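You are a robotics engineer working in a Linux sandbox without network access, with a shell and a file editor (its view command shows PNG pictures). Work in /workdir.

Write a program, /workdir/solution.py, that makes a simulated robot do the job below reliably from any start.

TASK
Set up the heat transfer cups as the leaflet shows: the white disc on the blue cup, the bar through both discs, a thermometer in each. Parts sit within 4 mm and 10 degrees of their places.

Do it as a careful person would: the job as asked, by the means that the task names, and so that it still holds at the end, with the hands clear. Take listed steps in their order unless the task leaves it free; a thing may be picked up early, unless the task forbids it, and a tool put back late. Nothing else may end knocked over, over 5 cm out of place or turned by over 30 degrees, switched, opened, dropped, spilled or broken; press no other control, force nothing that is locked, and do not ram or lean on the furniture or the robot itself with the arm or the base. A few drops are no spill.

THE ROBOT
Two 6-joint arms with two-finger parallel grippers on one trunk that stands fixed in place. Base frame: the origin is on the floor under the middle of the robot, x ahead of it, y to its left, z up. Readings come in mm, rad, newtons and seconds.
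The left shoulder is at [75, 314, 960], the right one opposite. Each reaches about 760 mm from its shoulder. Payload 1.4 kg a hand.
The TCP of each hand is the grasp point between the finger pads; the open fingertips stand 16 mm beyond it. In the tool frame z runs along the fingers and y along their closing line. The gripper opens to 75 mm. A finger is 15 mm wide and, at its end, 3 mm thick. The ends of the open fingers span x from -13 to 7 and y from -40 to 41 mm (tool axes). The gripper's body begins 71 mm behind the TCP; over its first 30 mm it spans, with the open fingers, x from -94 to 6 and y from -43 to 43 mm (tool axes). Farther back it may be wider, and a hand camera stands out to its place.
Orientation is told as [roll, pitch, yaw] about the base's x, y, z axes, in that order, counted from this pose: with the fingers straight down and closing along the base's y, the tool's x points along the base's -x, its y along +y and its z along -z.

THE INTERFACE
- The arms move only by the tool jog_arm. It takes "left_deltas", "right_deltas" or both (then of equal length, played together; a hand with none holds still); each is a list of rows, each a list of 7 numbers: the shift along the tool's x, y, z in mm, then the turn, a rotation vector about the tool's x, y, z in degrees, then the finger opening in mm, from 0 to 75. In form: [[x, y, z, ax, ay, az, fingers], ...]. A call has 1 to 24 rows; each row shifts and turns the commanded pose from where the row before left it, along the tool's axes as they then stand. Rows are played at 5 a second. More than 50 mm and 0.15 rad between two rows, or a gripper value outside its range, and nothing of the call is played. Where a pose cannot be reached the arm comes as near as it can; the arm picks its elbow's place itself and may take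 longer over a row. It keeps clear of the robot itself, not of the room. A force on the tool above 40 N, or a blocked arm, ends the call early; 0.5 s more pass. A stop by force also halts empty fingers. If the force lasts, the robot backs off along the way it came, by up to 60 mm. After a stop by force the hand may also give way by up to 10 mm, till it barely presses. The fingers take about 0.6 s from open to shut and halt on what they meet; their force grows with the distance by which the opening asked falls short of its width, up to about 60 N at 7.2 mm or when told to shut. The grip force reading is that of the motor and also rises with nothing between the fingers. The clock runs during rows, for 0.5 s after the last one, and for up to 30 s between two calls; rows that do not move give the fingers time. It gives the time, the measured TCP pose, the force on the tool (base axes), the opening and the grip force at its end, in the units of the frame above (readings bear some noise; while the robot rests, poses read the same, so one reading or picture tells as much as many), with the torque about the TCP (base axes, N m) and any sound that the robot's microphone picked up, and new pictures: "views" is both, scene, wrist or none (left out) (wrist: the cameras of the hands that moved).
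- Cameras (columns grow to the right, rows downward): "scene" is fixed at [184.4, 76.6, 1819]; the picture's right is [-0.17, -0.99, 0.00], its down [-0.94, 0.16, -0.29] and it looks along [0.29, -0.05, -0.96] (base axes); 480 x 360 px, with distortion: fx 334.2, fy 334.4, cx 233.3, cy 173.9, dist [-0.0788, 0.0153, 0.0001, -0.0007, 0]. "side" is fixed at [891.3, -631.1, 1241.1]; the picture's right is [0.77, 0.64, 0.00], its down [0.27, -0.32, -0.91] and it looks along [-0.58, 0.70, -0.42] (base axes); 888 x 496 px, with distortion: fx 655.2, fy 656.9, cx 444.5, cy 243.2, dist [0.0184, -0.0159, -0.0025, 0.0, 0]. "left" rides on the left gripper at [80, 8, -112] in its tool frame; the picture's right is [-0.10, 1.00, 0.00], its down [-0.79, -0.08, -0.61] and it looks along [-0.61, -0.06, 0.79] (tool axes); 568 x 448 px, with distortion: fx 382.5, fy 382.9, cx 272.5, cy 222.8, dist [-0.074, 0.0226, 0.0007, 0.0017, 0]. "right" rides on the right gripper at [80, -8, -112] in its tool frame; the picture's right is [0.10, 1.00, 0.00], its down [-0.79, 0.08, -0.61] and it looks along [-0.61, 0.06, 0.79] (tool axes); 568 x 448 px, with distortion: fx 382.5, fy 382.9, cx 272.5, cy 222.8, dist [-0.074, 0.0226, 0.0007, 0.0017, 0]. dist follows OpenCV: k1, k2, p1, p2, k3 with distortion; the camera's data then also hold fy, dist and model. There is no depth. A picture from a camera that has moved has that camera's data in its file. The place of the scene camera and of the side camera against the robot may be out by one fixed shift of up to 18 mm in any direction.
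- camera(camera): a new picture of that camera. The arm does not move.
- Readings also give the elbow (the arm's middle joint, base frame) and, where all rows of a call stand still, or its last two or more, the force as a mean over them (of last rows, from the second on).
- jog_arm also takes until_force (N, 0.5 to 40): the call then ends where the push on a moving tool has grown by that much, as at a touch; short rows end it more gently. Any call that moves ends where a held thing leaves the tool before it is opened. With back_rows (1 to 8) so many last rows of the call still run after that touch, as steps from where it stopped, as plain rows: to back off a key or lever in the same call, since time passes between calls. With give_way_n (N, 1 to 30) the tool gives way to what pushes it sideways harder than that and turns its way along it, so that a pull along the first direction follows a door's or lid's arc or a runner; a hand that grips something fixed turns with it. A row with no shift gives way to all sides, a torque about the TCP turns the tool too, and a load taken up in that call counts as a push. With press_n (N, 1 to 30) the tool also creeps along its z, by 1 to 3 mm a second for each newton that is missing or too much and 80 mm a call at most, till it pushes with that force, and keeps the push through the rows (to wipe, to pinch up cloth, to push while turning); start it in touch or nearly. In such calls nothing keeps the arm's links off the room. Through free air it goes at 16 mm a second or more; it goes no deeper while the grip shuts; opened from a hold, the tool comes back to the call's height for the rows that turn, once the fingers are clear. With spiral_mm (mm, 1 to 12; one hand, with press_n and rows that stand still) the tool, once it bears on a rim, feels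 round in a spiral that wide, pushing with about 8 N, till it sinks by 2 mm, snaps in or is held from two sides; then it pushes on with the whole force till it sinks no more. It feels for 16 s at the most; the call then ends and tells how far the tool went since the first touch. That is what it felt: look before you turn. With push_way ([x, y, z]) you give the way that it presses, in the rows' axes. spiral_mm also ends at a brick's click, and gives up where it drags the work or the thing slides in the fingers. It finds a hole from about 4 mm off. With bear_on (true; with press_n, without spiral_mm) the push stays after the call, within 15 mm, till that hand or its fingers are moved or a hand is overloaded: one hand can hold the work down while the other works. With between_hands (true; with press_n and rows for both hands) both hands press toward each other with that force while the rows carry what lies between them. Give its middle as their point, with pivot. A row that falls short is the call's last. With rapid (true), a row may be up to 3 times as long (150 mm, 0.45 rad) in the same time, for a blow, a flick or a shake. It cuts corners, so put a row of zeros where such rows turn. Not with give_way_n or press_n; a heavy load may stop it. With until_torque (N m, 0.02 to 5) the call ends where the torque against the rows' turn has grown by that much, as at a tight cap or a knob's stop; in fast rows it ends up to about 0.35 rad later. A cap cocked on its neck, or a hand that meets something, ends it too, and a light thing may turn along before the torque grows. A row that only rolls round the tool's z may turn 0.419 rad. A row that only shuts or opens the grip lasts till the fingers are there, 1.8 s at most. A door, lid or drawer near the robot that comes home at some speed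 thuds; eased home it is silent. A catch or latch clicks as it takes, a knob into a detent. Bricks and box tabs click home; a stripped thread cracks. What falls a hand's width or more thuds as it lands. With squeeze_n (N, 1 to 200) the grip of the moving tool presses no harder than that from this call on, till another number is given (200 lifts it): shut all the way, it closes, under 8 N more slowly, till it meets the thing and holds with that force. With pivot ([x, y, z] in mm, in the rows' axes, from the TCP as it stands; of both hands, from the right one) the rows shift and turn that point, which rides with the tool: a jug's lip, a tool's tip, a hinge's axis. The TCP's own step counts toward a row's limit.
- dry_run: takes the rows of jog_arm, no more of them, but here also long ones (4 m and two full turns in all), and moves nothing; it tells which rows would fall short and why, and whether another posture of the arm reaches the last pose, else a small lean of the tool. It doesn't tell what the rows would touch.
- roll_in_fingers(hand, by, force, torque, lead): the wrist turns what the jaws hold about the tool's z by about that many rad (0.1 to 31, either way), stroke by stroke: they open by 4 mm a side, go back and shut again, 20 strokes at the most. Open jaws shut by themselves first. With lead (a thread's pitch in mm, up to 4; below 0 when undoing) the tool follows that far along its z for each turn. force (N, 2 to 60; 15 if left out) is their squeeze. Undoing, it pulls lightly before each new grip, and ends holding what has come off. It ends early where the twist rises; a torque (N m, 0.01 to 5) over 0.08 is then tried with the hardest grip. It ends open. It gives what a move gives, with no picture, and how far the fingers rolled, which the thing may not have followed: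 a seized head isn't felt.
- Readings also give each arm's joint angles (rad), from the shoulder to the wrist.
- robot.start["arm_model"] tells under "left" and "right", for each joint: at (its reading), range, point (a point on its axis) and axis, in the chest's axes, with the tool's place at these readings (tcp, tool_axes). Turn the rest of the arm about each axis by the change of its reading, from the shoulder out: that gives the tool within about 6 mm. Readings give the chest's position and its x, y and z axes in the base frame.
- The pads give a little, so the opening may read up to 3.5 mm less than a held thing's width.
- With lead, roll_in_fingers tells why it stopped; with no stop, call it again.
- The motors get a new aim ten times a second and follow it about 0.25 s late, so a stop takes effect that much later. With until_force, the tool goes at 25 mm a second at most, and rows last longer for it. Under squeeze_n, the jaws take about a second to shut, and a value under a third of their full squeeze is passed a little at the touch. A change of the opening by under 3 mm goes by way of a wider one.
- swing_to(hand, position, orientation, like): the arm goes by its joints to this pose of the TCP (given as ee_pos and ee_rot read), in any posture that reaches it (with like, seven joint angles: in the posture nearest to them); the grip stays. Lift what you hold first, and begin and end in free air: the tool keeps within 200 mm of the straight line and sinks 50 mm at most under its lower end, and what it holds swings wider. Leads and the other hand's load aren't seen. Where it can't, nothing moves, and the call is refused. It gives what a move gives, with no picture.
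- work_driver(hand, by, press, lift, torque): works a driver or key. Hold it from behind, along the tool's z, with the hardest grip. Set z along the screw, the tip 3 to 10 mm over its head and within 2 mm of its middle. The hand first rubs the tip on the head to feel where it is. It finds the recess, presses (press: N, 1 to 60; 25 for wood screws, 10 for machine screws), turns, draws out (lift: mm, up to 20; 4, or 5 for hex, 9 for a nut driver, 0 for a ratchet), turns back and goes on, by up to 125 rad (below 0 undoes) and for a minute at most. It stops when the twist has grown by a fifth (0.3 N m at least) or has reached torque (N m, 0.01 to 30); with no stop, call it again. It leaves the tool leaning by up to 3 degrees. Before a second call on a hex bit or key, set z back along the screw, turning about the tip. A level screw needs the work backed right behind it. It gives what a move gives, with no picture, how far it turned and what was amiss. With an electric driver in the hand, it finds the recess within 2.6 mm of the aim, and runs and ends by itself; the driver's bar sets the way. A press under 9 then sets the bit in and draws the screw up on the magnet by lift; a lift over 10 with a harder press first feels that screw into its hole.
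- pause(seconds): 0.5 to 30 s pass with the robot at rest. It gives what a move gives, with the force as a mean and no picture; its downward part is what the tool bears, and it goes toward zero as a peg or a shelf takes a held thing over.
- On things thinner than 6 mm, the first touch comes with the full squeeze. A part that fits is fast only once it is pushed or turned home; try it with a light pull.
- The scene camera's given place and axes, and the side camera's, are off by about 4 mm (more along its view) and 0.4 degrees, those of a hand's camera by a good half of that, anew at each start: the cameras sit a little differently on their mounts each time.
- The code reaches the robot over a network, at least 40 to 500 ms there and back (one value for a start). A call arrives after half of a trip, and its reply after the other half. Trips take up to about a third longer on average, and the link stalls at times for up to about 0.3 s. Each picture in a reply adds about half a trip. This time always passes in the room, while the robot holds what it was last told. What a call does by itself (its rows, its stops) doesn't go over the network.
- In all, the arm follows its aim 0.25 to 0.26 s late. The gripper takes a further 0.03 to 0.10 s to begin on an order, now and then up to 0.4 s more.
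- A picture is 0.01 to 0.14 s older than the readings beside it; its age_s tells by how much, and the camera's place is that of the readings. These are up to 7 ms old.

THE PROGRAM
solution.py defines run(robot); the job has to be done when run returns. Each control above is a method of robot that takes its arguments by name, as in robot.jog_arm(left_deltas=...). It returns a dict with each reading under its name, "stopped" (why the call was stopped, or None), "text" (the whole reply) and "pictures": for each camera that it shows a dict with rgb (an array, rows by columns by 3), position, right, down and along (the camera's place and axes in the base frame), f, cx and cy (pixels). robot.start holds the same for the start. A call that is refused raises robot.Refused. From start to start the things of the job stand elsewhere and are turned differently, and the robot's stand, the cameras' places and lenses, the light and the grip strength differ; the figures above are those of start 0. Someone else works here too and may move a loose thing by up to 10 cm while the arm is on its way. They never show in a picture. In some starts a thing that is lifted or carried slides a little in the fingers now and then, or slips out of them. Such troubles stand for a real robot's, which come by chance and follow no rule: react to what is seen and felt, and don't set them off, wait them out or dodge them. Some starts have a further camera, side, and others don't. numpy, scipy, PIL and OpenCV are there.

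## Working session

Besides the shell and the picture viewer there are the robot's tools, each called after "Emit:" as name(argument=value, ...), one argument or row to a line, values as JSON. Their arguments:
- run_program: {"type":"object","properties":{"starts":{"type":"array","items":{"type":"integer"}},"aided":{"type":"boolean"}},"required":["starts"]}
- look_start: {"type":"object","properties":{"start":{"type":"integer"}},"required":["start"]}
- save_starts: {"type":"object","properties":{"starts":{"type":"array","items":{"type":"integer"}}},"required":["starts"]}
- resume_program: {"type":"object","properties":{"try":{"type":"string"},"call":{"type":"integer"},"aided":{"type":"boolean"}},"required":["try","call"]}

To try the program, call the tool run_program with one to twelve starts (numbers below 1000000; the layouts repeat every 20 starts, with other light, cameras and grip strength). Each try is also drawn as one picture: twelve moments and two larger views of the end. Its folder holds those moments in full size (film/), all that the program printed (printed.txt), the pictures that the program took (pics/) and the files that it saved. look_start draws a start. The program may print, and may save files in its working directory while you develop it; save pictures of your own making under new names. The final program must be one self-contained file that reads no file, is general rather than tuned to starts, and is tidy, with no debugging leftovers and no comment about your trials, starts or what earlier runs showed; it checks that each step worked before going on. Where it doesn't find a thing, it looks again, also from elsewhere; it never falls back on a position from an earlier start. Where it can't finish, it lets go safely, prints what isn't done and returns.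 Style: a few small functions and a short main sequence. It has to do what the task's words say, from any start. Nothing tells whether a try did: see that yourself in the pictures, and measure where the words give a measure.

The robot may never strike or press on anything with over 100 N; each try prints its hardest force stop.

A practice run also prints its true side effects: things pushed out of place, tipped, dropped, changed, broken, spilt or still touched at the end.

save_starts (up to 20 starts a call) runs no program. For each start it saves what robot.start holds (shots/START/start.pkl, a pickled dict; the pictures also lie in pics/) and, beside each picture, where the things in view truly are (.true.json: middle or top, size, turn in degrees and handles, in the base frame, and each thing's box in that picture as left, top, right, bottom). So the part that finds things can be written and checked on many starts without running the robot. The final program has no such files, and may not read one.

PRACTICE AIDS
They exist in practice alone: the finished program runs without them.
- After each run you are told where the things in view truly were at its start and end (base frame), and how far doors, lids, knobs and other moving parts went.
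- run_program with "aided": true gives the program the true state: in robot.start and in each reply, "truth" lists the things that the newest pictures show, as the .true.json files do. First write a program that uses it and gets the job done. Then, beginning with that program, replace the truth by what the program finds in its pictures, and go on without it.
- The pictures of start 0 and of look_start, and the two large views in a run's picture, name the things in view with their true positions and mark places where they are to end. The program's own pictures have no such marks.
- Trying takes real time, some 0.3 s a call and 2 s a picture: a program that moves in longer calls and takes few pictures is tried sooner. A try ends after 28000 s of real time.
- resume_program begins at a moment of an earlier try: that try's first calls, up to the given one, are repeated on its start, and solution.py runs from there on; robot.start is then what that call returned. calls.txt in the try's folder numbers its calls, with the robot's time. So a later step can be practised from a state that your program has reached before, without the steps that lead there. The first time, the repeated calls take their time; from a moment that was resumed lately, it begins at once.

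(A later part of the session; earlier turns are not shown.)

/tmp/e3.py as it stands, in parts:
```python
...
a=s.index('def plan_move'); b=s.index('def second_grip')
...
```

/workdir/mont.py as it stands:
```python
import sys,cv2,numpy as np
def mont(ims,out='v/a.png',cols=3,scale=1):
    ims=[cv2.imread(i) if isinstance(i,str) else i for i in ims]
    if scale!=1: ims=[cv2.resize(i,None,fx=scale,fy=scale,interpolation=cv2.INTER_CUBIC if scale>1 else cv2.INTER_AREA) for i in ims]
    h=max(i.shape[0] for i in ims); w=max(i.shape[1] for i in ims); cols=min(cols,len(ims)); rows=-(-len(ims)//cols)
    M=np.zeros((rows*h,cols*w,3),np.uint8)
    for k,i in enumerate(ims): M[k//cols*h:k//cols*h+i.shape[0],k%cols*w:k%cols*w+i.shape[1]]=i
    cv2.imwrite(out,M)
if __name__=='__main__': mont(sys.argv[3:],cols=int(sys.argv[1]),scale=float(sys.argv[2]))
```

```bash
cd /workdir; wc -l src/*.py; grep -n "^def \|^class \|^    def " solution.py | sed -n 1,260p
```

```text
   161 src/a_geom.py
   130 src/b_shapes.py
    39 src/c_parts.py
   140 src/d_vision.py
   315 src/e_world.py
   223 src/f_survey.py
   102 src/g_room.py
   143 src/h_arm.py
   290 src/i_look.py
   202 src/j_plan.py
   358 src/k_hands.py
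    38 src/m_main.py
  2141 total
16:class Trouble(Exception):
22:def rot(vector):
26:def rotvec(matrix):
30:def pose(turn=np.eye(3), place=(0, 0, 0)):
38:def about(axis, angle):
43:def upright(x, y, z, yaw=0.0):
47:def shifted(frame, shift):
51:def inv(frame):
55:def apply(frame, points):
59:def unit(vector):
63:def wrap(angle):
67:def yaw_of(frame):
71:def tilt_of(frame):
75:def twisted(frame, twist):
79:def adjoint(frame):
85:def between(start, end, count):
91:def spread(shift, turn):
96:def standing(shift, turn):
110:def links(side, q):
121:def forward(side, q):
125:def joint_twists(side, q):
130:def inverse(side, tool):
149:def read_joints(reply, side):
154:def slack(q):
159:def hand_turn(yaw, pitch, roll=0.0):
171:def convex(corners):
177:def edge_rows(points, along, inward, look):
183:def moved_edges(frame, edges):
188:def line(start, end, step):
193:def circle(axis, radius, step):
200:def corner_edges(points, cap, wall, eye, looks):
210:class Tube:
213:    def __init__(self, start, end, radius, look=None, caps=((), ()), bevel=0.0):
219:    def edges(self, eye, step):
231:class Box:
234:    def __init__(self, low, high, look=None, crease=None, caps=(Z, -Z)):
239:    def edges(self, eye, step):
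248:class Mouth:
252:    def __init__(self, centre, size, chamfer, look=DARK):
255:    def edges(self, eye, step):
270:class Placed:
273:    def __init__(self, shape, matrix):
276:    def edges(self, eye, step):
281:class Sheet:
284:    def __init__(self, outline, look):
288:    def edges(self, eye, step):
301:def disc_shape(look, crease):
307:def bar_shape():
333:def solids_of(parts):
337:def moved_solids(frame, solids):
347:def hand_solids(opening):
352:def hidden(points, eyes, solids):
372:def camera_pose(data):
377:class Picture:
380:    def __init__(self, data, camera):
394:    def project(self, points):
402:    def inside(self, pixels, border=3):
405:    def outline(self, edges):
412:    def rays(self, pixels):
418:    def cover(self, solids):
425:    def colours(self, points):
431:    def response(self, slopes, normals, looks):
439:    def trace(self, pixels, normals, looks, reach):
454:    def merit_map(self, look, sector):
465:    def shift_scores(self, pixels, normals, looks, reach):
475:class Frame:
478:    def __init__(self, world, parent, local, sigma, kind=None):
485:    def pose(self, state=None):
489:    def twists(self, state):
495:    def correct(self, state):
498:    def solids(self, state=None):
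501:    def root(self):
504:    def point(self, local=(0, 0, 0)):
508:class Hand(Frame):
511:    def __init__(self, world, side, sigma):
516:    def offsets(self):
519:    def angles(self, state=None):
522:    def pose(self, state=None):
525:    def twists(self, state):
530:    def correct(self, state):
533:    def solids(self, state=None):
545:def level_axes(kind, place):
550:def split_like(rows, parts):
554:class Match:
557:    def __init__(self, world, picture, things, state=None):
565:    def relate(self):
573:    def stray_doubt(self, thing, relative):
582:    def prior(self):
585:    def visible_edges(self, spacing=4.0, past_hand=False):
601:    def outline(self, edges, twists=None):
605:    def sensitivity(self, edges, pixels, normals):
612:    def swelling(self, edges):
618:    def solve(self, edges, pixels, normals, offsets, weights, scale):
634:    def refine(self, reaches=(5, 4, 3, 2, 2)):
646:    def guesses(self, rng):
672:    def pulled(self, edges, targets):
680:    def worth(self):
684:    def evidence(self):
688:    def departure(self):
695:    def seen(self):
702:class World:
705:    def __init__(self):
709:    def solids(self, but=(), state=None):
713:    def loosen(self, frame, sigma, axes=np.eye(4)):
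718:    def settle(self, frame, parent, place, sigma, axes=np.eye(4)):
724:    def turn(self, frame, change):
730:    def doubt(self, frame, other, point):
736:    def memory(self):
739:    def recall(self, memory):
744:    def family(self, root):
747:    def search(self, picture, things):
751:    def best_match(self, picture, things):
765:    def accept(self, match):
774:    def see(self, picture, things):
786:def ring(radius, height, count=12):
790:def patch(xs, ys, height):
794:def border(half_x, half_y, height):
799:def leaflet_face(xs, shares):
830:class Plan:
833:    def __init__(self, picture):
844:    def layer(self, height):
853:    def tone_map(self, tone, height):
860:    def scores(self, groups, turn):
868:    def candidates(self, kind, count=5):
887:def spot(world, picture, thing):
917:def has_toppled(place):
921:def lying(kind, step):
927:def end_over_end(kind):
931:def grown(mask, pixels):
935:def odd_places(picture, former):
948:def propped(kind, place, angle, eye):
956:def seek(world, picture, part, place):
958:    def rest(start, shift, turn, leans):
963:    def trial(*start):
968:    def best(fits, farthest):
988:def face_mouth(world, picture, cup):
1020:def skin(parts):
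1027:def balls_of(side, opening, load=()):
1033:def ball_centres(side, angles, balls):
1038:def arm_solids(side, angles, opening):
1045:def distance(points, solids):
1054:def clearance(side, angles, balls, solids):
1060:def short_of(value, enough, scale):
1065:def strain(angles):
1073:def bent_paths(start, goal, bends, count):
1081:def find_path(side, start, goal, balls, solids, load, rng):
1117:class Arm(Hand):
1120:    def __init__(self, world, robot, side):
1128:    def read(self, reply):
1136:    def play(self, commands=(), rest=3, **options):
1153:    def follow(self, path, rest=3, free=True):
1166:    def reaches(self, tools):
1169:    def glide(self, goal, step=10, rest=3, free=True):
1178:    def rates(self, frame):
1182:    def trim(self, goal, frame, weights, tolerance, tries):
1200:    def sink(self, frame, depth, wiggle):
1206:    def rise(self, height):
1214:    def relax(self):
1218:    def balls(self):
1222:    def travel(self, goal):
1233:    def park(self):
1237:    def fingers(self, opening, squeeze=30):
1241:    def picture(self):
1261:class Seat:
1264:    def __init__(self, openings, depth, facing=None, posture=np.eye(4)):
1268:    def pose(self, height=0.0):
1275:class Bench:
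1278:    def __init__(self, robot):
1292:    def find(self, *kinds):
1295:    def other(self, arm):
1298:    def make_way(self, arm, thing):
1303:    def nearest_arm(self, point):
1306:    def around(self, point, radius):
1310:    def lose(self, part):
1317:    def reseat(self):
1326:def vantage(bench, arm, points, span, dip, past=(), cost=lambda azimuth: 0, solids=None):
1341:def bearing(arm, point):
1347:def unlike(bearings):
1352:def find_slot(bench, picture, disc):
1373:def look(bench, arm, things):
1388:def inspect(bench, arm, thing, cost=lambda azimuth: 0):
1401:def overview(bench):
1411:def sweep(bench, places, span):
1428:def find_standing(bench, things):
1436:def find_mouth(bench, arm, cup):
1447:def find_fallen(bench, part):
1458:def survey(bench):
1473:def locate(bench, thing, arm=None):
1491:def read_label(bench):
1512:def get_bearings(bench):
1544:def grips(kind, place):
1560:def lying_grips(kind, place, tools, costs):
1572:def open_width(kind):
1576:def effort(bench, arm, part, place, tools, rise, obstacles=()):
1592:def leaving_room(arm, part, tool):
1598:def rise_of(part):
1604:def seat_effort(bench, arm, part, seat, tools):
1609:def free_spots(bench, part):
1617:def standing_stops(bench, part):
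1627:def lying_stops(bench, part):
1636:class Ways:
1639:    def __init__(self, bench, part, seat, spurned):
1646:    def takings(self, tools):
1653:    def puttings(self, place, tools):
1656:    def spun(self, costs):
1660:    def add_hand_over(self):
1664:    def add_standing(self, stop):
1673:    def add_lying(self, stop):
1678:    def best(self):
1682:def plan_move(bench, part, seat, spurned):
1701:def second_grip(bench, giver, part, seat, place):
1709:def choose_offer(bench, giver, part, seat):
1720:def choose_spin(bench, arm, part, seat):
1732:def home_in(arm, goal, tolerance):
1740:def holds(arm, part):
1744:def take_hold(bench, arm, part):
1762:def back_off(arm, part):
1769:def has_moved(thing, former):
1774:def reach_for(bench, arm, part, grip):
1791:def pick_up(bench, arm, part, grip):
1805:def see_load(bench, arm, part):
1814:def hand_over(bench, giver, part, seat):
1840:def miss_of(part, seat):
1844:def aim(arm, seat, height):
1850:def well_in(part, seat):
1854:def doubt_of(bench, part, seat):
1858:def over_mouth(arm, part, seat, height, aside):
1867:def glance(bench, part):
1873:def watch(bench, arm, part, seat, bearings):
1875:    def cost(azimuth):
1888:def line_up(bench, arm, part, seat, attempt):
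1910:def lower(arm, part, seat, height):
1929:def let_go(bench, arm, part, seat):
1942:def put_in(bench, arm, part, seat):
1958:def in_place(part, seat):
1964:def check_seat(bench, arm, part, seat):
1978:def put_down(bench, arm, part, place):
1987:def deliver(bench, arm, part, seat):
2001:def set_aside(bench, arm):
2011:def lay_down(bench, arm):
2023:def succeeds(bench, action, *arguments):
2031:def take_stock(bench, target):
2048:def fit_part(bench, part, seat):
2080:def steps_of(bench):
2094:def clear_hands(bench):
2104:def run(robot):
```

```bash
cd /workdir; sed -n 1725,2114p solution.py
```

```text
    costs += np.nan_to_num(inverse(arm.side, seat.pose() @ tools)[:, 4:] ** 2).sum(1)
    seat.spin = spins[costs.argmin()]
    return costs.min()


# ---------------------------------------------------------------- taking a part

def home_in(arm, goal, tolerance):
    """Glides the tool to a pose, and again while it rests too far off."""
    for _ in range(4):
        arm.glide(goal, step=5, rest=2)
        if np.linalg.norm((goal - arm.pose())[:3, 3] * (1, 1, 0.5)) < tolerance:
            return


def holds(arm, part):
    return HOLDS[part.kind][2] < arm.opening < HOLDS[part.kind][3]


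def take_hold(bench, arm, part):
    """Shuts the fingers, which centre the part and square it up."""
    arm.relax()
    arm.fingers(0)
    if not holds(arm, part):
        back_off(arm, part)
        raise Trouble("the fingers missed the %s" % part.kind)
    held, middle = inv(arm.pose()) @ part.pose(), HOLDS[part.kind][0] * Z
    axis = held[:3, 0 if part.kind == "bar" else 2]
    turn = rot(np.cross(axis, unit(axis * (1, 0, 1)))) @ held[:3, :3]
    held = pose(turn, apply(held, middle[None])[0] * (1, 0, 1) - turn @ middle)
    bench.world.settle(part, arm, arm.pose() @ held, spread((1.5, 0.7, 1.5), (1, 2.5, 1.5)), pose(turn.T, middle))
    if part.kind == "bar":
        bench.world.loosen(part, spread(0, (5, 0, 0)), pose(place=middle))
    bench.seats.pop(part, None)
    arm.load = part


def back_off(arm, part):
    """Opens the fingers and draws them back."""
    arm.load = None
    arm.fingers(open_width(part.kind))
    arm.glide(arm.pose() @ pose(place=-STANDOFF * Z), step=6)


def has_moved(thing, former):
    change = inv(former) @ thing.pose()
    return np.linalg.norm(change[:3, 3]) > 12 or np.linalg.norm(rotvec(change)) > 15 * DEG


def reach_for(bench, arm, part, grip):
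    """Brings the open fingers round a part, after a last look at it."""
    bench.make_way(arm, part)
    arm.fingers(open_width(part.kind))
    back = pose(place=-STANDOFF * Z)
    arm.travel(inverse(arm.side, part.pose() @ grip @ back))
    near = {thing: thing.pose() for thing in bench.around(part.point(), 110)}
    for _ in range(3):
        if part not in look(bench, arm, list(near))[1] or bench.missing or any(map(has_moved, near, near.values())):
            raise Trouble("the %s or a neighbour is not where it was" % part.kind)
        if np.linalg.norm((part.pose() @ grip @ back - arm.pose())[:3, 3]) < 6:
            break
        arm.glide(part.pose() @ grip @ back)
    home_in(arm, part.pose() @ grip @ pose(place=-24 * Z), 2.5)
    home_in(arm, part.pose() @ grip, 1.8)


def pick_up(bench, arm, part, grip):
    """Takes a part from where it stands."""
    reach_for(bench, arm, part, grip)
    if has_toppled(part.pose()) and part.kind == "thermometer":
        arm.sink(np.eye(4), 4, False)
    lifts = shifted(arm.pose(), np.outer(rise_of(part) + np.arange(15, -4, -3), Z))
    if not arm.reaches(lifts).any():
        back_off(arm, part)
        raise Trouble("the %s cannot be lifted clear" % part.kind)
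    take_hold(bench, arm, part)
    arm.glide(lifts[arm.reaches(lifts).argmax()], step=5)
    see_load(bench, arm, part)


def see_load(bench, arm, part):
    """Checks that a part is still held, and sees how it lies in the fingers and what is near it."""
    if not holds(arm, part):
        raise Trouble("the %s has slipped out of the fingers" % part.kind)
    fingers = pose(part.local[:3, :3].T, HOLDS[part.kind][0] * Z)
    bench.world.loosen(part, spread((0.7, 0.1, 0.7), (0.2, 1, 0.2)), fingers)
    look(bench, arm, bench.around(part.point(), 135))


def hand_over(bench, giver, part, seat):
    """Passes a part to the other hand, which has the better way to its seat."""
    taker = bench.other(giver)
    taker.park()
    giver.travel(inverse(giver.side, choose_offer(bench, giver, part, seat) @ inv(part.local)))
    giver.relax()
    see_load(bench, giver, part)
    facing = bearing(giver, part.point())
    seen = part in inspect(bench, taker, part, lambda azimuth: 6 * np.cos(azimuth - facing) ** 4)[1]
    cost, grip = second_grip(bench, giver, part, seat, part.pose())
    if not seen or cost > 30:
        raise Trouble("the %s cannot be passed on" % part.kind)
    reach_for(bench, taker, part, grip)
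    take_hold(bench, taker, part)
    back_off(giver, part)


# ---------------------------------------------------------------- putting a part in

# For each part: how many side views it needs, the doubt and the miss that it allows (mm), and the lever of its turn.
CARE = {"sleeve": (0, 1.0, 1.2, 3), "white cup": (0, 0.8, 1.0, 3), "blue cup": (0, 0.8, 1.0, 3),
        "white disc": (1, 0.6, 0.8, 20), "black disc": (1, 0.6, 0.8, 20), "bar": (2, 0.7, 0.7, LEG),
        "thermometer": (2, 0.7, 0.7, 3)}
ASIDES = [(0, 0, 0), (0, 0, 0), (1.2, 0, 0), (-0.6, 1, 0), (-0.6, -1, 0)]


def miss_of(part, seat):
    return part.point() - seat.pose()[:3, 3]


def aim(arm, seat, height):
    """A part's pose in its seat, a little outward: sinking by the shoulder pushes all that has play inward."""
    place = seat.pose(height)
    return shifted(place, 1.2 * unit((place[:3, 3] - BASES[arm.side]) * (1, 1, 0)))


def well_in(part, seat):
    return miss_of(part, seat)[2] < seat.depth - 15


def doubt_of(bench, part, seat):
    return max(bench.world.doubt(part, *opening) for opening in seat.openings)


def over_mouth(arm, part, seat, height, aside):
    """The part's pose from which the shoulder alone lowers it by height into the middle of its opening."""
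    angles = inverse(arm.side, shifted(seat.pose(seat.depth - 1.5), aside) @ inv(part.local))
    if not slack(angles - arm.offsets) > 0:
        raise Trouble("the %s's place is out of reach" % part.kind)
    angles[1] += (height + 1.5) / arm.rates(part.local)[2, 1]
    return forward(arm.side, angles) @ part.local


def glance(bench, part):
    """Each hand that is near a part looks at it from where it is; tells whether one of them saw it."""
    hands = [arm for arm in bench.arms if np.linalg.norm(arm.camera.point() - part.point()) < 450]
    return any([part in look(bench, arm, bench.around(part.point(), 135))[1] for arm in hands])


def watch(bench, arm, part, seat, bearings):
    """Lets the other hand see a held part's foot and its opening from a new side, if it can get there."""
    def cost(azimuth):
        return sum(6 * np.cos(azimuth - old) ** 4 + 30 * np.cos(azimuth - old) ** 100 for old in bearings[-2:])

    helper, ahead = bench.other(arm), leaving_room(arm, part, seat.pose() @ inv(part.local))
    points = [thing.point(point) + z * Z for thing, point in seat.openings for z in (2, 12, 30)]
    solids = np.concatenate([bench.world.solids(but=[helper]), *ahead])
    view = vantage(bench, helper, points, 190, 35 * DEG, [part, seat.base], cost, solids)
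    if view is not None and np.abs(view - helper.angles()).max() > 3 * DEG:
        helper.travel(view)
        bearings.append(bearing(helper, points[0]))
        look(bench, helper, bench.around(points[0], 135))


def line_up(bench, arm, part, seat, attempt):
    """Brings a held part's foot just over its opening, as both hands' cameras see it."""
    views, doubt, tolerance, lever = CARE[part.kind]
    weights, aside = np.array([1, 1, 1, 25, 25, lever]), ASIDES[attempt]
    arm.rise(max(seat.depth + 10 - miss_of(part, seat)[2], 0))
    arm.glide(over_mouth(arm, part, seat, 11, aside) @ inv(part.local), step=5)
    arm.relax()
    see_load(bench, arm, part)
    bearings = [] if part.kind in PLAY else [bearing(arm, part.point())]
    for turn in range(5):
        for count in range(2 if turn else 4):
            if (turn == 0 and count < max(views, attempt > 0)) or doubt_of(bench, part, seat) > doubt:
                watch(bench, arm, part, seat, bearings)
        if doubt_of(bench, part, seat) > 3 * doubt or bench.missing:
            raise Trouble("the %s and its place cannot be seen well" % part.kind)
        if turn == 4:
            return
        if not arm.trim(over_mouth(arm, part, seat, 5.5, aside), part.local, weights, tolerance * 1.3 ** turn, 6):
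            return
        glance(bench, part)


def lower(arm, part, seat, height):
    """Lets a part down to a height in its seat, into the mouth by the shoulder alone; tells whether it got there."""
    miss = miss_of(part, seat)
    wanted = miss[2]
    while height + 3 < miss[2] < wanted + 9.5:
        astray, sunk = np.linalg.norm(miss[:2]), seat.depth - miss[2]
        if astray > (15 if sunk > 4 else 7):
            break
        held_up = sunk > -1.5 and miss[2] > wanted + (6 if sunk > 4 else 3.2)
        if held_up or sunk < 4:
            wanted = min(wanted, miss[2]) - 3
            arm.sink(part.local, miss[2] - wanted, held_up)
        else:
            wanted = min(wanted, miss[2]) - np.clip(min(wanted - height - 1.5, sunk, 20 - 6 * astray), 1.5, 12)
            arm.glide(aim(arm, seat, wanted) @ inv(part.local), step=4, rest=2, free=wanted > 3)
        miss = miss_of(part, seat)
    return miss[2] < height + 4.5


def let_go(bench, arm, part, seat):
    """Eases a part to the middle of its seat, so that nothing is left pushed aside, and opens the fingers."""
    for _ in range(2):
        place = aim(arm, seat, max(miss_of(part, seat)[2], 1.5))
        if np.linalg.norm((place - part.pose())[:2, 3]) > 1.2:
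            arm.glide(place @ inv(part.local), step=5, rest=2, free=False)
    arm.relax()
    height = max(miss_of(part, seat)[2], 0)
    bench.world.settle(part, seat.base, shifted(part.pose(), -0.8 * height * Z),
                       spread((1.2, 1.2, 1.5 + height / 3), (2.5, 2.5, 2)), level_axes(part.kind, part.pose()))
    back_off(arm, part)


def put_in(bench, arm, part, seat):
    """Lets a part that is held over its seat down into it and lets go; what is well in is never pulled out again."""
    for attempt in range(len(ASIDES)):
        line_up(bench, arm, part, seat, attempt)
        if not seat.facing and part.kind != "bar":
            seat.spin += yaw_of(inv(seat.pose()) @ part.pose())
        if seat.depth > 50 and lower(arm, part, seat, 32):
            glance(bench, part)
            bench.reseat()
        if lower(arm, part, seat, 0) or well_in(part, seat):
            return let_go(bench, arm, part, seat)
        arm.relax()
        bench.reseat()
    raise Trouble("the %s does not go in" % part.kind)


def in_place(part, seat):
    miss, turn = inv(seat.pose()) @ part.pose(), 6 * DEG if seat.facing else np.pi
    sideways = np.linalg.norm(apply(miss, MIDDLES[part.kind][None])[0, :2])
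    return sideways < 3.5 and abs(miss[2, 3]) < 2.5 and tilt_of(miss) < 3.5 * DEG and abs(yaw_of(miss)) <= turn


def check_seat(bench, arm, part, seat):
    """Notes a part that was let go as seated, once pictures show that it is all the way down."""
    seen, tried = [glance(bench, part)], []
    while not (any(seen) and in_place(part, seat)):
        if len(tried) == 2:
            return
        tried.append(bearing(arm, part.point()))
        seen.append(part in inspect(bench, arm, part, unlike(tried))[1])
    bench.seats[part] = seat
    bench.reseat()


# ---------------------------------------------------------------- getting each step done

def put_down(bench, arm, part, place):
    """Lowers a held part onto the table in this pose and lets go."""
    arm.glide(shifted(place, 8 * Z) @ inv(part.local), step=5)
    arm.glide(shifted(place, -2 * Z) @ inv(part.local), step=3, free=False)
    arm.relax()
    bench.world.settle(part, None, place, standing(4, 4), level_axes(part.kind, place))
    back_off(arm, part)


def deliver(bench, arm, part, seat):
    """Carries a held part to a seat or stop and leaves it there."""
    if not np.isfinite(choose_spin(bench, arm, part, seat)):
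        raise Trouble("the %s cannot be brought to its place" % part.kind)
    bench.other(arm).park()
    arm.travel(inverse(arm.side, seat.pose(seat.depth + HOVER) @ inv(part.local)))
    see_load(bench, arm, part)
    if seat.depth:
        put_in(bench, arm, part, seat)
        check_seat(bench, arm, part, seat)
    else:
        put_down(bench, arm, part, seat.pose())


def set_aside(bench, arm):
    """Stands a held part in the handiest empty place; one that was found lying may be laid down again."""
    part = arm.load
    stops = standing_stops(bench, part) + (lying_stops(bench, part) if part in bench.fallen else [])
    if not stops:
        raise Trouble("there is no room for the %s" % part.kind)
    costs = [choose_spin(bench, arm, part, stop) + 30 * has_toppled(stop.posture) for stop in stops]
    deliver(bench, arm, part, stops[np.argmin(costs)])


def lay_down(bench, arm):
    """The last resort: lowers a held part until it touches something, and lets go."""
    part = arm.load
    for _ in range(60):
        height = arm.pose()[2, 3]
        arm.glide(shifted(arm.pose(), -12 * Z), step=4, free=False)
        if arm.pose()[2, 3] > height - 4:
            break
    bench.world.settle(part, None, part.pose(), standing(20, 10))
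    back_off(arm, part)


def succeeds(bench, action, *arguments):
    try:
        action(*arguments)
    except (Trouble, bench.robot.Refused) as trouble:
        return False
    return True


def take_stock(bench, target):
    """Notes a part that has left the fingers, frees one that sticks in a seat, and finds whatever has gone."""
    for arm in [arm for arm in bench.arms if arm.load]:
        arm.play(rest=1)
        part, slipped = arm.load, not holds(arm, arm.load)
        for seat in bench.racks + [target]:
            if seat and seat.depth and np.linalg.norm(miss_of(part, seat)[:2]) < 8 and (slipped or well_in(part, seat)):
                let_go(bench, arm, part, seat)
                check_seat(bench, arm, part, seat)
                break
        if slipped and part not in bench.seats:
            bench.lose(part)
            arm.load = None
            arm.fingers(75)
    survey(bench)


def fit_part(bench, part, seat):
    """Gets a part into its seat, if need be by way of a stop and with several tries."""
    spurned, target, failures, troubles = [], seat, 0, []
    for _ in range(12):
        try:
            take_stock(bench, target)
            if bench.seats.get(part) is seat:
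                return
            if part.parent not in bench.arms:
                locate(bench, part)
                arm, grip, target = plan_move(bench, part, seat, spurned)
                spurned.append((arm, (part.pose() @ grip)[:3, 2]))
                pick_up(bench, arm, part, grip)
                failures = 0
            if failures < 2:
                if not target:
                    hand_over(bench, part.parent, part, seat)
                    target = seat
                deliver(bench, part.parent, part, target)
                spurned.clear()
            else:
                set_aside(bench, part.parent)
        except (Trouble, bench.robot.Refused) as trouble:
            failures += 1
            troubles.append(str(trouble))
            if troubles.count(str(trouble)) > 3:
                raise
    raise Trouble("the %s could not be fitted" % part.kind)


# ---------------------------------------------------------------- the job

def steps_of(bench):
    """The leaflet's steps as (part, seat); the cold side is the holder's -x, the hot side its +x."""
    sleeves = sorted(bench.find("sleeve"), key=lambda sleeve: (inv(bench.holder.pose()) @ sleeve.pose())[0, 3])
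    cups, discs = bench.find("white cup", "blue cup"), bench.find("black disc", "white disc")
    right = BASES[bench.nearest_arm(bench.find("block")[0].point()).side]
    sides = sorted((0, 1), key=lambda i: -np.linalg.norm(bench.holder.point(WELLS[i]) - right))
    thermometers = sorted(bench.find("thermometer"), key=lambda thing: np.linalg.norm(thing.point() - right))
    return ([(sleeves[i], Seat([(bench.holder, WELLS[i])], 14)) for i in sides]
            + [(cups[i], Seat([(sleeves[i], 60 * Z)], 54)) for i in sides]
            + [(discs[i], Seat([(cups[i], 75 * Z)], 7.6, (bench.holder, np.pi * i))) for i in sides]
            + [(bench.find("bar")[0], Seat([(disc, SLOT) for disc in discs], CUP_FLOOR))]
            + [(thermometer, Seat([(discs[i], HOLE)], CUP_FLOOR)) for thermometer, i in zip(thermometers, sides)])


def clear_hands(bench):
    """Puts down whatever is still held and takes both hands away."""
    for arm in bench.arms:
        for action in (set_aside, lay_down):
            if arm.load:
                succeeds(bench, action, bench, arm)
        if not succeeds(bench, arm.park):
            succeeds(bench, arm.park)


def run(robot):
    bench = Bench(robot)
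    try:
        get_bearings(bench)
        for part, seat in steps_of(bench):
            fit_part(bench, part, seat)
    except (Trouble, robot.Refused) as trouble:
        left = [part.kind for part in bench.things[4:] if part not in bench.seats or part.root() is not bench.holder]
        print("Not finished: %s. Not in place: %s." % (trouble, ", ".join(left)))
    clear_hands(bench)
```

```bash
cd /workdir; cat > sheet.py <<'EOF'
import sys,glob,cv2,numpy as np,os
from mont import mont
d,lo,hi=sys.argv[1],int(sys.argv[2]),int(sys.argv[3]); cam=sys.argv[4] if len(sys.argv)>4 else ''
out=sys.argv[5] if len(sys.argv)>5 else 'v/a.png'
ims=[]
for f in sorted(glob.glob(f'runs/{d}/pics/*.png')):
    n=os.path.basename(f); k=int(n.split('_')[0])
    if lo<=k<=hi and cam.strip('-') in n and 'side' not in n and 'scene' not in n:
        im=cv2.imread(f)[::-1,::-1].copy(); im=cv2.resize(im,None,fx=.4,fy=.4,interpolation=cv2.INTER_AREA)
        cv2.putText(im,n[:-4],(3,12),0,.42,(0,255,255),1); ims.append(im)
print(len(ims)); mont(ims,out,cols=7)
EOF
python sheet.py 025_start255 225 600 left
```

```text
47
```

View /workdir/v/a.png

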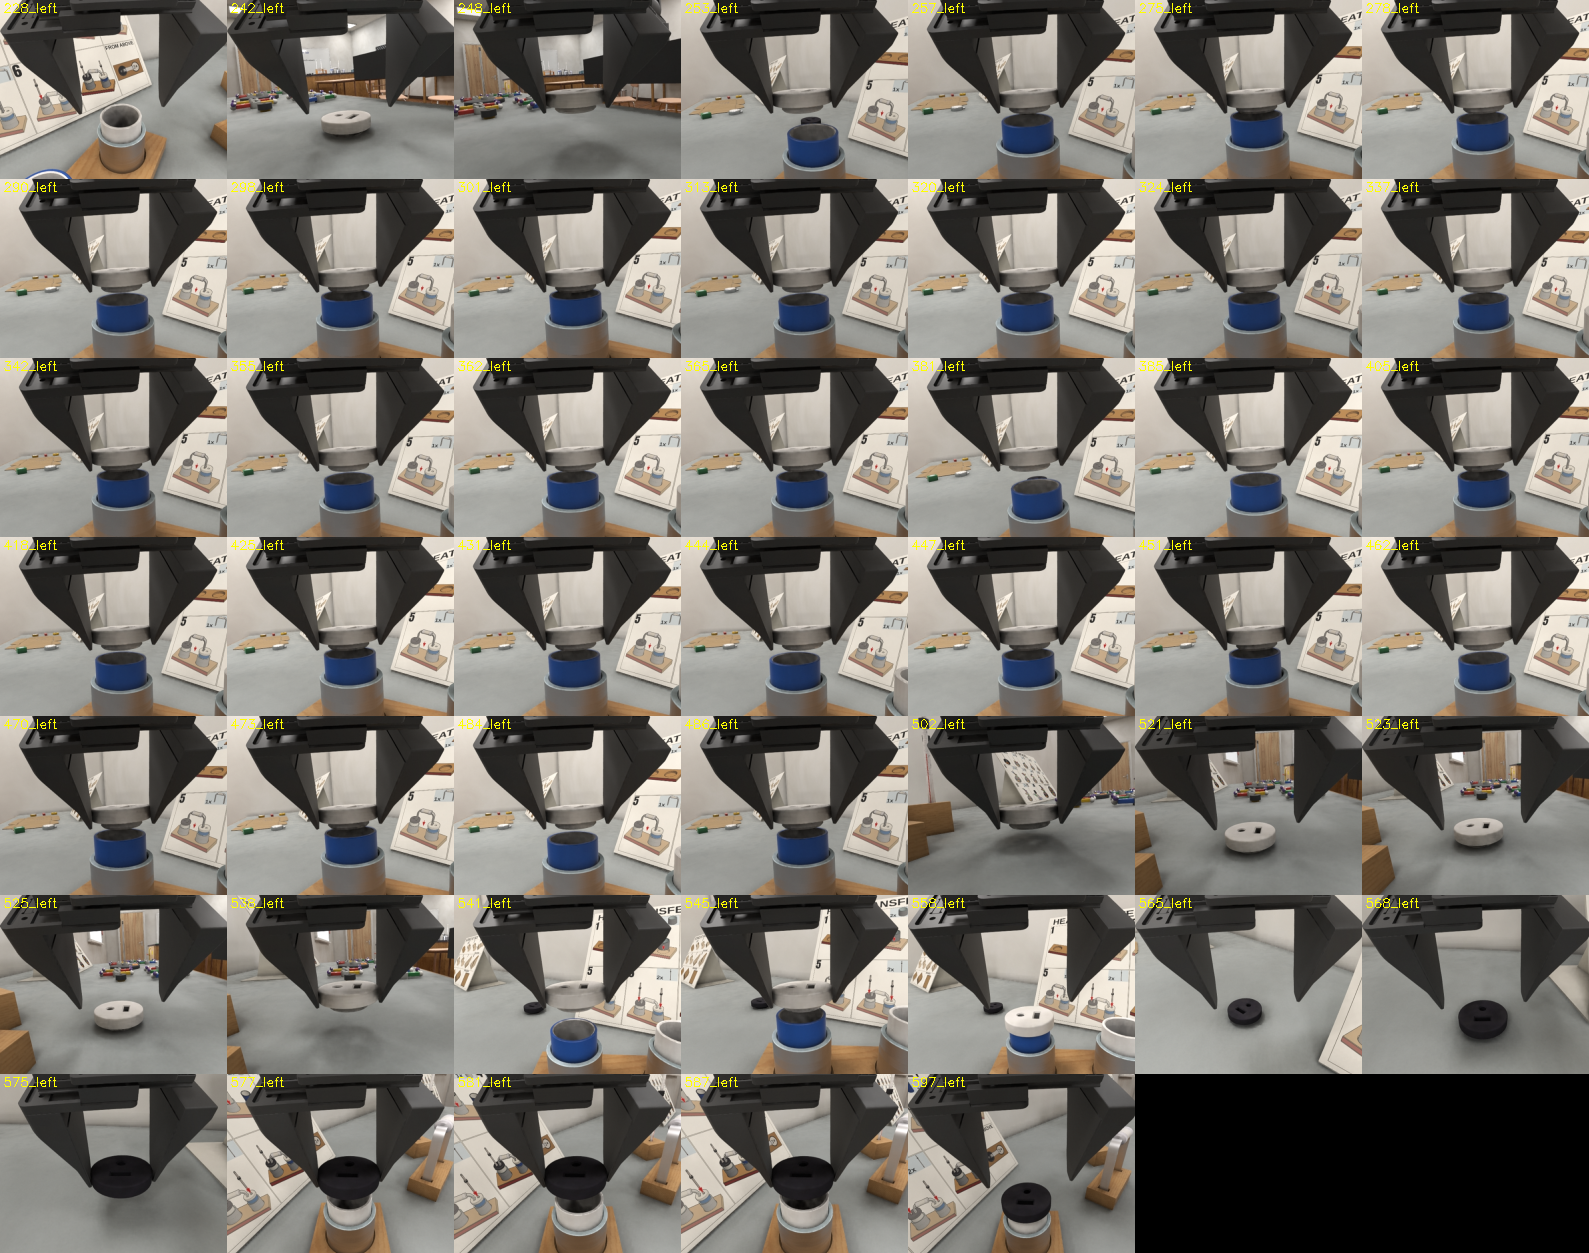

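```bash
cd /workdir; python - <<'EOF'
import cv2
from mont import mont
d='runs/025_start255/pics/'
ims=[cv2.imread(d+n+'.png')[::-1,::-1].copy() for n in ['262_right','265_right','268_right','270_right','276_right','389_right']]
mont(ims,'v/a.png',cols=3)
EOF
ls runs/025_start255/film; sed -n 205,275p runs/025_start255/calls.txt | tr '\n' ';'; echo; grep -n -E "PLAN|TROUBLE|hover|lower" runs/023_start175/log.txt | sed -n 20,90p | cut -c1-190
```

```text
00_0s.png
01_69s.png
02_122s.png
03_201s.png
04_318s.png
05_486s.png
06_750s.png
07_933s.png
08_1157s.png
09_1423s.png
10_1757s.png
11_2067s.png
205 563.2 s jog_arm;206 565.8 s jog_arm;207 569.0 s jog_arm;208 570.0 s jog_arm;209 576.7 s jog_arm;210 582.3 s jog_arm;211 583.9 s jog_arm;212 584.9 s jog_arm;213 588.0 s jog_arm;214 590.3 s jog_arm;215 591.3 s jog_arm;216 592.3 s jog_arm;217 599.1 s jog_arm;218 604.8 s jog_arm;219 606.4 s jog_arm;220 607.4 s jog_arm;221 614.2 s jog_arm;222 615.7 s jog_arm;223 616.7 s jog_arm;224 623.7 s jog_arm;225 626.8 s jog_arm;226 627.8 s jog_arm;227 633.9 s jog_arm;228 634.9 s jog_arm;229 638.0 s jog_arm;230 639.9 s jog_arm;231 641.6 s jog_arm;232 642.7 s jog_arm;233 645.3 s jog_arm;234 647.8 s jog_arm;235 648.8 s jog_arm;236 651.4 s jog_arm;237 653.6 s jog_arm;238 655.0 s jog_arm;239 656.5 s jog_arm;240 657.9 s jog_arm;241 661.7 s jog_arm;242 665.5 s jog_arm;243 666.5 s jog_arm;244 668.6 s jog_arm;245 670.6 s jog_arm;246 671.6 s jog_arm;247 672.6 s jog_arm;248 675.7 s jog_arm;249 677.5 s jog_arm;250 679.3 s jog_arm;251 681.1 s jog_arm;252 683.1 s jog_arm;253 684.9 s jog_arm;254 685.9 s jog_arm;255 688.3 s jog_arm;256 690.8 s jog_arm;257 691.8 s jog_arm;258 694.1 s jog_arm;259 696.1 s jog_arm;260 697.5 s jog_arm;261 698.9 s jog_arm;262 702.8 s jog_arm;263 706.6 s jog_arm;264 707.6 s jog_arm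;265 709.8 s jog_arm;266 712.0 s jog_arm;267 713.0 s jog_arm;268 714.1 s jog_arm;269 717.2 s jog_arm;270 719.0 s jog_arm;271 720.9 s jog_arm;272 722.7 s jog_arm;273 724.5 s jog_arm;274 726.3 s jog_arm;275 727.3 s jog_arm;
69:    lower 54.4 xyz [ 0.1 -0.5 57.8] rot [-0.2 -0.2  0.1] F [-1.6 -3.7 -0.8]
70:    lower 51.4 xyz [ 0.1 -0.4 57.8] rot [-0.2 -0.2  0.1] F [-1.1 -2.6  0.2]
71:    lower 48.4 xyz [ 0.2 -0.4 57.6] rot [-0.2 -0.2  0.1] F [-0.3 -1.2  0.5]
72:    lower 45.4 xyz [ 0.7 -1.3 57.2] rot [-0.1 -0.2 -0. ] F [-1.7 -2.7 -0.5]
73:    lower 54.2 xyz [ 0.6 -1.  57.7] rot [-0.2 -0.2  0.1] F [-0.7 -0.2  0.5]
74:    lower 51.2 xyz [ 0.2 -0.9 57.6] rot [-0.1 -0.2  0.1] F [1.  1.  0.6]
75:    lower 48.2 xyz [ 0.4 -1.2 57. ] rot [-0.1 -0.2  0.1] F [-0.7  0.1  0.6]
76:    lower 45.2 xyz [ 0.3 -1.3 56.7] rot [-0.1 -0.1  0.1] F [-0.9 -1.   0. ]
82:  hover c134 xyz [ 2.   1.8 62.4] rot [-0.9 -0.8 -0. ] sd 0.34 point [-4.3 -0.3 10.5]
83:    lower 59.4 xyz [ 1.6  1.6 62. ] rot [-0.8 -0.8  0.1] F [-3.  -2.7 -0.7]
84:    lower 56.4 xyz [ 1.5  1.7 61.9] rot [-0.8 -0.8  0.1] F [-0.4  0.7  0.3]
85:    lower 53.4 xyz [ 1.3  1.4 61.6] rot [-0.7 -0.7 -0. ] F [-2.2 -3.   0.4]
86:    lower 50.4 xyz [ 1.2  1.5 61.4] rot [-0.7 -0.7 -0. ] F [0.1 0.  1.9]
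87:    lower 58.4 xyz [ 1.2  1.5 61.5] rot [-0.7 -0.7  0. ] F [-0.9 -0.8  0. ]
88:    lower 55.4 xyz [ 1.2  1.5 61.2] rot [-0.7 -0.7  0. ] F [ 0.3 -1.2  1.2]
89:    lower 52.4 xyz [ 1.2  1.3 60.8] rot [-0.7 -0.7  0. ] F [-1.4 -1.   0. ]
90:    lower 49.4 xyz [ 1.   1.3 60.4] rot [-0.6 -0.7  0. ] F [-1.3 -0.8  1. ]
96:  hover c152 xyz [ 2.5  1.8 62.5] rot [-0.7 -0.4 -0. ] sd 0.34 point [-4.5 -0.3 10.7]
97:    lower 59.5 xyz [ 2.4  2.  62.3] rot [-0.7 -0.4 -0. ] F [-1.  -1.5  0.9]
98:    lower 56.5 xyz [ 2.   0.6 56.5] rot [-0.2 -0.3  0. ] F [-2.9 -2.5  0.3]
99:    lower 53.5 xyz [ 1.8  0.9 56.4] rot [-0.2 -0.3  0. ] F [-0.4 -1.2  0.4]
100:    lower 50.5 xyz [ 0.7  0.2 52.3] rot [ 0.1 -0.2  0.1] F [-3.  -3.5  0.3]
101:    lower 47.5 xyz [ 0.6 -0.2 49.9] rot [ 0.3 -0.1  0.1] F [-0.3 -1.8  0.6]
102:    lower 43.4 xyz [ 1.1  0.9 44.5] rot [-0.1 -0.1  0.1] F [ 0.2 -0.6  0.2]
103:    lower 33.9 xyz [ 1.6  1.8 36.7] rot [-0.2 -0.1  0.1] F [ 0.9 -0.3  1. ]
104:    lower 32.4 xyz [ 1.5 -0.1 31.4] rot [-0.2  0.2 -0.2] F [0.3 0.7 1. ]
107:  hover c162 xyz [ 1.1 -0.5 30.8] rot [-0.1  0.4 -0.8] sd 0.81 point [-4.2 -0.2 10.5]
108:    lower 18.8 xyz [ 2.2  0.2 20.4] rot [-0.1 -0.1 -0.4] F [ 0.1 -0.6  0.6]
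109:    lower 12.0 xyz [-1.5  1.9 11. ] rot [0.3 0.2 0.3] F [-1.4 -0.8  0.6]
110:    lower 5.8 xyz [1.7 0.4 6.2] rot [-0.1 -0.1 -0. ] F [0.1 0.6 1.4]
111:    lower 1.5 xyz [-0.2  1.9  2.7] rot [-0.2  0.1  0. ] F [0.6 0.6 1.3]
112:    lower 1.5 xyz [1.9 0.4 3.1] rot [-0.2 -0.  -0.1] F [-3.5 -3.5  0. ]
113:    lower 1.5 xyz [-0.6  2.6  4.4] rot [0.1 0.1 0.2] F [-3.1 -5.2  0.4]
123:PLAN white cup [460.9 413.2 740.1] yaw 0 left pitch 24 cost 0.1 direct
132:  hover c197 xyz [ 2.4 -1.1 59.6] rot [ 1.1 -0.9  0. ] sd 0.52 point [-4.4  0.   9.5]
133:    lower 56.6 xyz [ 2.3 -1.  59.4] rot [ 1.1 -0.8  0.1] F [1.  0.7 0.2]
134:    lower 53.6 xyz [ 1.9 -0.4 57.4] rot [ 1.2 -0.6  0.1] F [-2.4  0.5  0.7]
135:    lower 50.6 xyz [ 1.7 -0.7 57.1] rot [ 1.1 -0.6  0.1] F [ 0.1 -0.6  2.1]
136:    lower 47.6 xyz [ 0.5 -0.1 52.5] rot [ 1.1 -0.1  0.1] F [-1.7  0.8  1.3]
137:    lower 44.6 xyz [ 0.7 -1.9 47.4] rot [ 1.1  0.2 -0.1] F [-2.4  1.1 -0.3]
138:    lower 38.0 xyz [ 0.8  0.2 37.8] rot [ 0.1 -0.   0. ] F [ 0.7 -0.5  0.4]
139:    lower 33.3 xyz [ 1.5 -0.  36.4] rot [ 0.1 -0.2  0. ] F [-0.2 -0.4  1. ]
140:    lower 31.8 xyz [ 1.5 -0.  33. ] rot [ 0.1 -0.3  0. ] F [-0.1 -0.1  1.7]
142:  hover c206 xyz [ 1.7  0.1 33. ] rot [ 0.3 -0.2  0.1] sd 0.87 point [-4.3  0.   9.4]
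143:    lower 23.4 xyz [ 0.8 -1.3 24. ] rot [-0.1  0.  -0.1] F [-0.6 -0.9  0.8]
144:    lower 12.3 xyz [ 0.7 -1.2 12. ] rot [-0.1 -0.1 -0.1] F [-0.8 -0.4  1.2]
145:    lower 1.2 xyz [ 1.4 -1.2  1.4] rot [-0.1 -0.1  0.1] F [ 0.3 -1.4  1.1]
153:PLAN white disc [ 323.9 -246.4  740. ] yaw 113 left pitch 48 cost 4.5 direct
171:  hover c263 xyz [ 1.1 -1.2 12.7] rot [-0.3 -1.  -0.1] sd 0.52 point [-4.1  1.1  9.8]
172:    lower 9.7 xyz [ 2.1 -1.  11.3] rot [-0.3 -1.3  0. ] F [-1.3  1.7  0.7]
173:    lower 6.7 xyz [ 1.5 -0.8  9. ] rot [-0.5 -0.9 -0. ] F [-1.1  0.6  2.2]
174:    lower 3.7 xyz [ 1.6 -1.3  8.7] rot [-0.4 -1.   0. ] F [-0.9  0.7  1.9]
175:    lower 0.7 xyz [ 2.2 -1.   8.1] rot [ 0.1 -0.6  0.1] F [-1.7  2.1  2.7]
176:    lower -2.3 xyz [ 3.1 -0.8  7.6] rot [ 0.6  0.  -0.2] F [-1.6  1.2  3.9]
182:  hover c276 xyz [ 1.9 -0.9 13.4] rot [ 0.4 -0.8  0.3] sd 0.62 point [-4.   1.1  9.8]
183:    lower 10.4 xyz [ 2.5 -1.4 11.4] rot [ 0.5 -0.9  0.2] F [-1.3  0.9  1.1]
184:    lower 7.4 xyz [ 1.8 -0.3  8.5] rot [ 0.3 -0.4  0.2] F [-2.1  1.8  0.5]
185:    lower 4.4 xyz [1.9 0.  8.2] rot [ 0.4 -0.1  0.2] F [-2.3  2.8  1.4]
186:    lower 1.4 xyz [ 2.7 -0.   7.9] rot [0.9 0.3 0.1] F [-1.8  1.4  3.8]
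187:    lower -1.6 xyz [3.1 0.  7.5] rot [ 1.1  0.9 -0.3] F [-2.6  1.6  3.4]
188:    lower -4.6 xyz [4.3 0.2 7. ] rot [ 2.   1.5 -0.5] F [-0.1 -0.3  5.8]
197:  hover c295 xyz [ 3.7 -1.6 14.1] rot [ 0.4 -1.2  0.1] sd 0.54 point [-4.   1.1  9.8]
198:    lower 11.1 xyz [ 4.1 -1.9 13.6] rot [ 0.4 -1.4  0.1] F [0.  0.9 0.9]
199:    lower 8.1 xyz [ 3.1 -1.9 10.3] rot [ 0.1 -0.9  0. ] F [-1.3  1.6 -0.1]
200:    lower 5.1 xyz [ 2.4 -1.3  8.2] rot [ 0.  -0.5  0. ] F [-1.5  1.8  3. ]
201:    lower 2.1 xyz [ 2.6 -0.6  7.8] rot [ 0.1 -0.2  0.1] F [-2.7  2.   2.9]
202:    lower -0.9 xyz [ 3.9 -0.1  7.4] rot [ 0.7  0.4 -0.1] F [-3.4  2.3  4.2]
203:    lower -3.9 xyz [ 4.4 -0.   7. ] rot [ 1.1  1.  -0.2] F [-1.8  0.8  5.7]
212:  hover c312 xyz [ 1.6 -0.4 12.6] rot [ 0.1 -0.9  0.3] sd 0.53 point [-4.1  1.1 10.1]
213:    lower 9.6 xyz [ 1.  -0.3  9.5] rot [-0.1 -0.5  0.3] F [-1.6  2.2 -0.1]
214:    lower 6.5 xyz [ 1.  -0.3  8.6] rot [-0.1 -0.4  0.2] F [-0.8  1.1  1. ]
```

View /workdir/v/a.png

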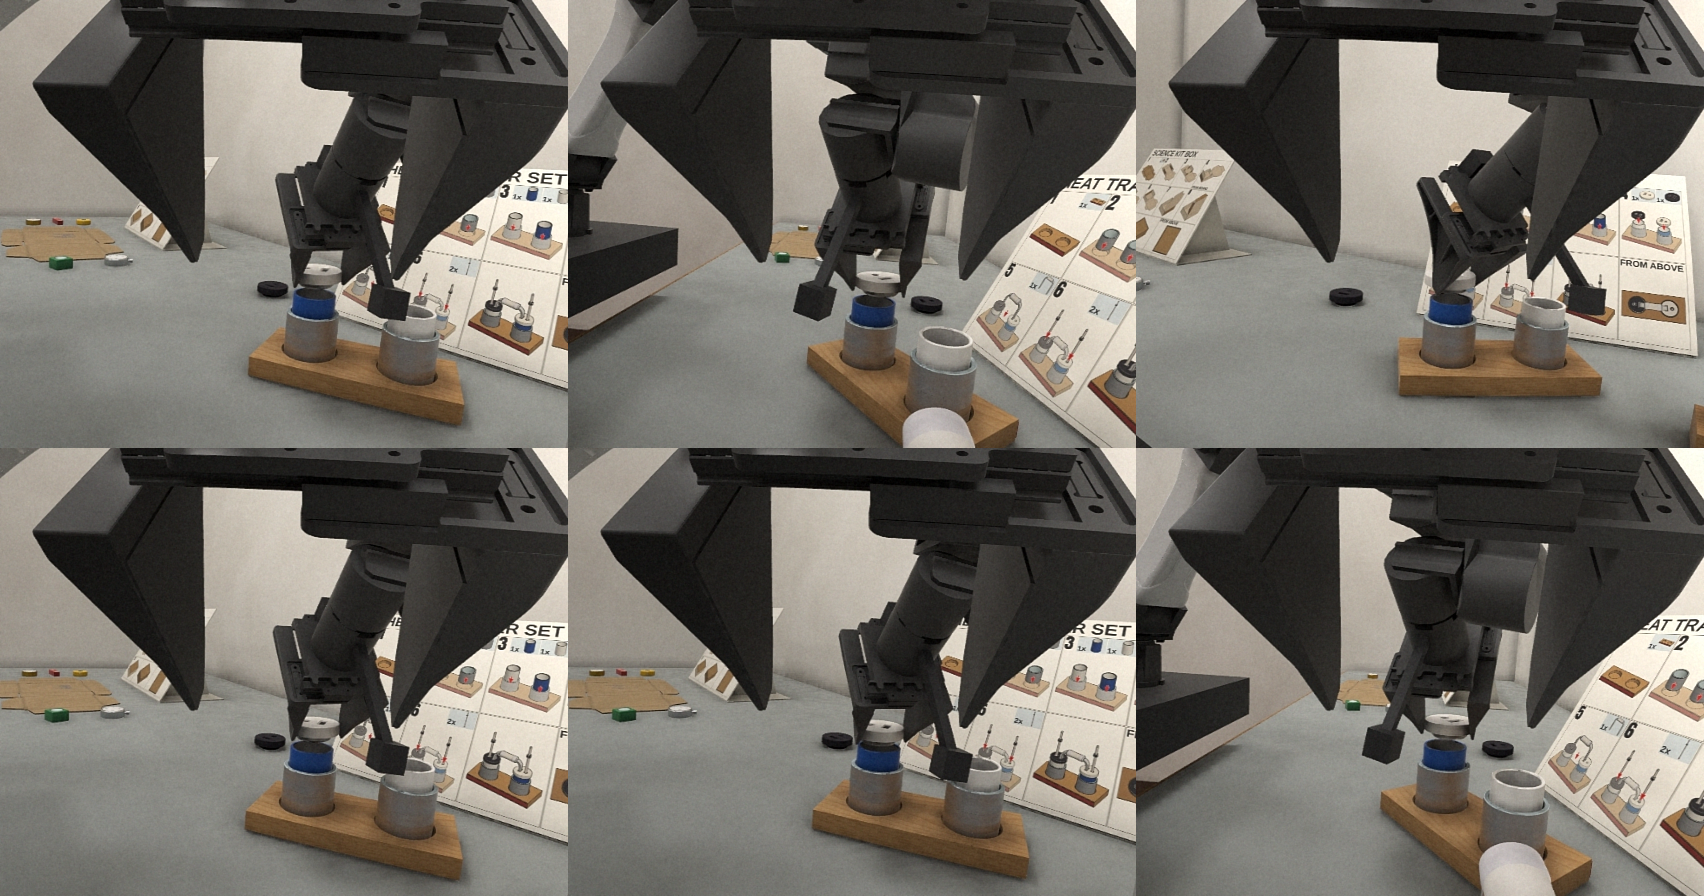

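```bash
cd /workdir; cat > sheet2.py <<'EOF'
import sys,glob,cv2,numpy as np,os
from mont import mont
d,out=sys.argv[1],sys.argv[2]
ims=[]
for f in sorted(glob.glob(f'runs/{d}/pics/*.png')):
    n=os.path.basename(f)
    if 'side' in n: continue
    im=cv2.imread(f)
    if 'scene' not in n: im=im[::-1,::-1][70:400,84:504]
    im=cv2.resize(im,(140,110),interpolation=cv2.INTER_AREA)
    cv2.putText(im,n[:5],(2,10),0,.36,(0,255,255),1); ims.append(im)
print(d,len(ims)); mont(ims,out,cols=13)
EOF
python sheet2.py 024_start235 v/a.png; python sheet2.py 024_start268 v/b.png; for d in runs/024_* runs/025_*; do echo -n "$(basename $d): scene pics "; ls $d/pics | grep -c 'scene.png'; done
```

```text
024_start235 146
024_start268 131
024_start229: scene pics 3
024_start230: scene pics 3
024_start231: scene pics 3
024_start232: scene pics 3
024_start233: scene pics 3
024_start234: scene pics 3
024_start235: scene pics 3
024_start237: scene pics 3
024_start238: scene pics 3
024_start239: scene pics 3
024_start240: scene pics 4
024_start268: scene pics 3
025_start241: scene pics 3
025_start242: scene pics 3
025_start243: scene pics 3
025_start244: scene pics 3
025_start245: scene pics 3
025_start246: scene pics 3
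025_start247: scene pics 3
025_start253: scene pics 3
025_start255: scene pics 3
025_start256: scene pics 3
025_start269: scene pics 4
025_start274: scene pics 3
```

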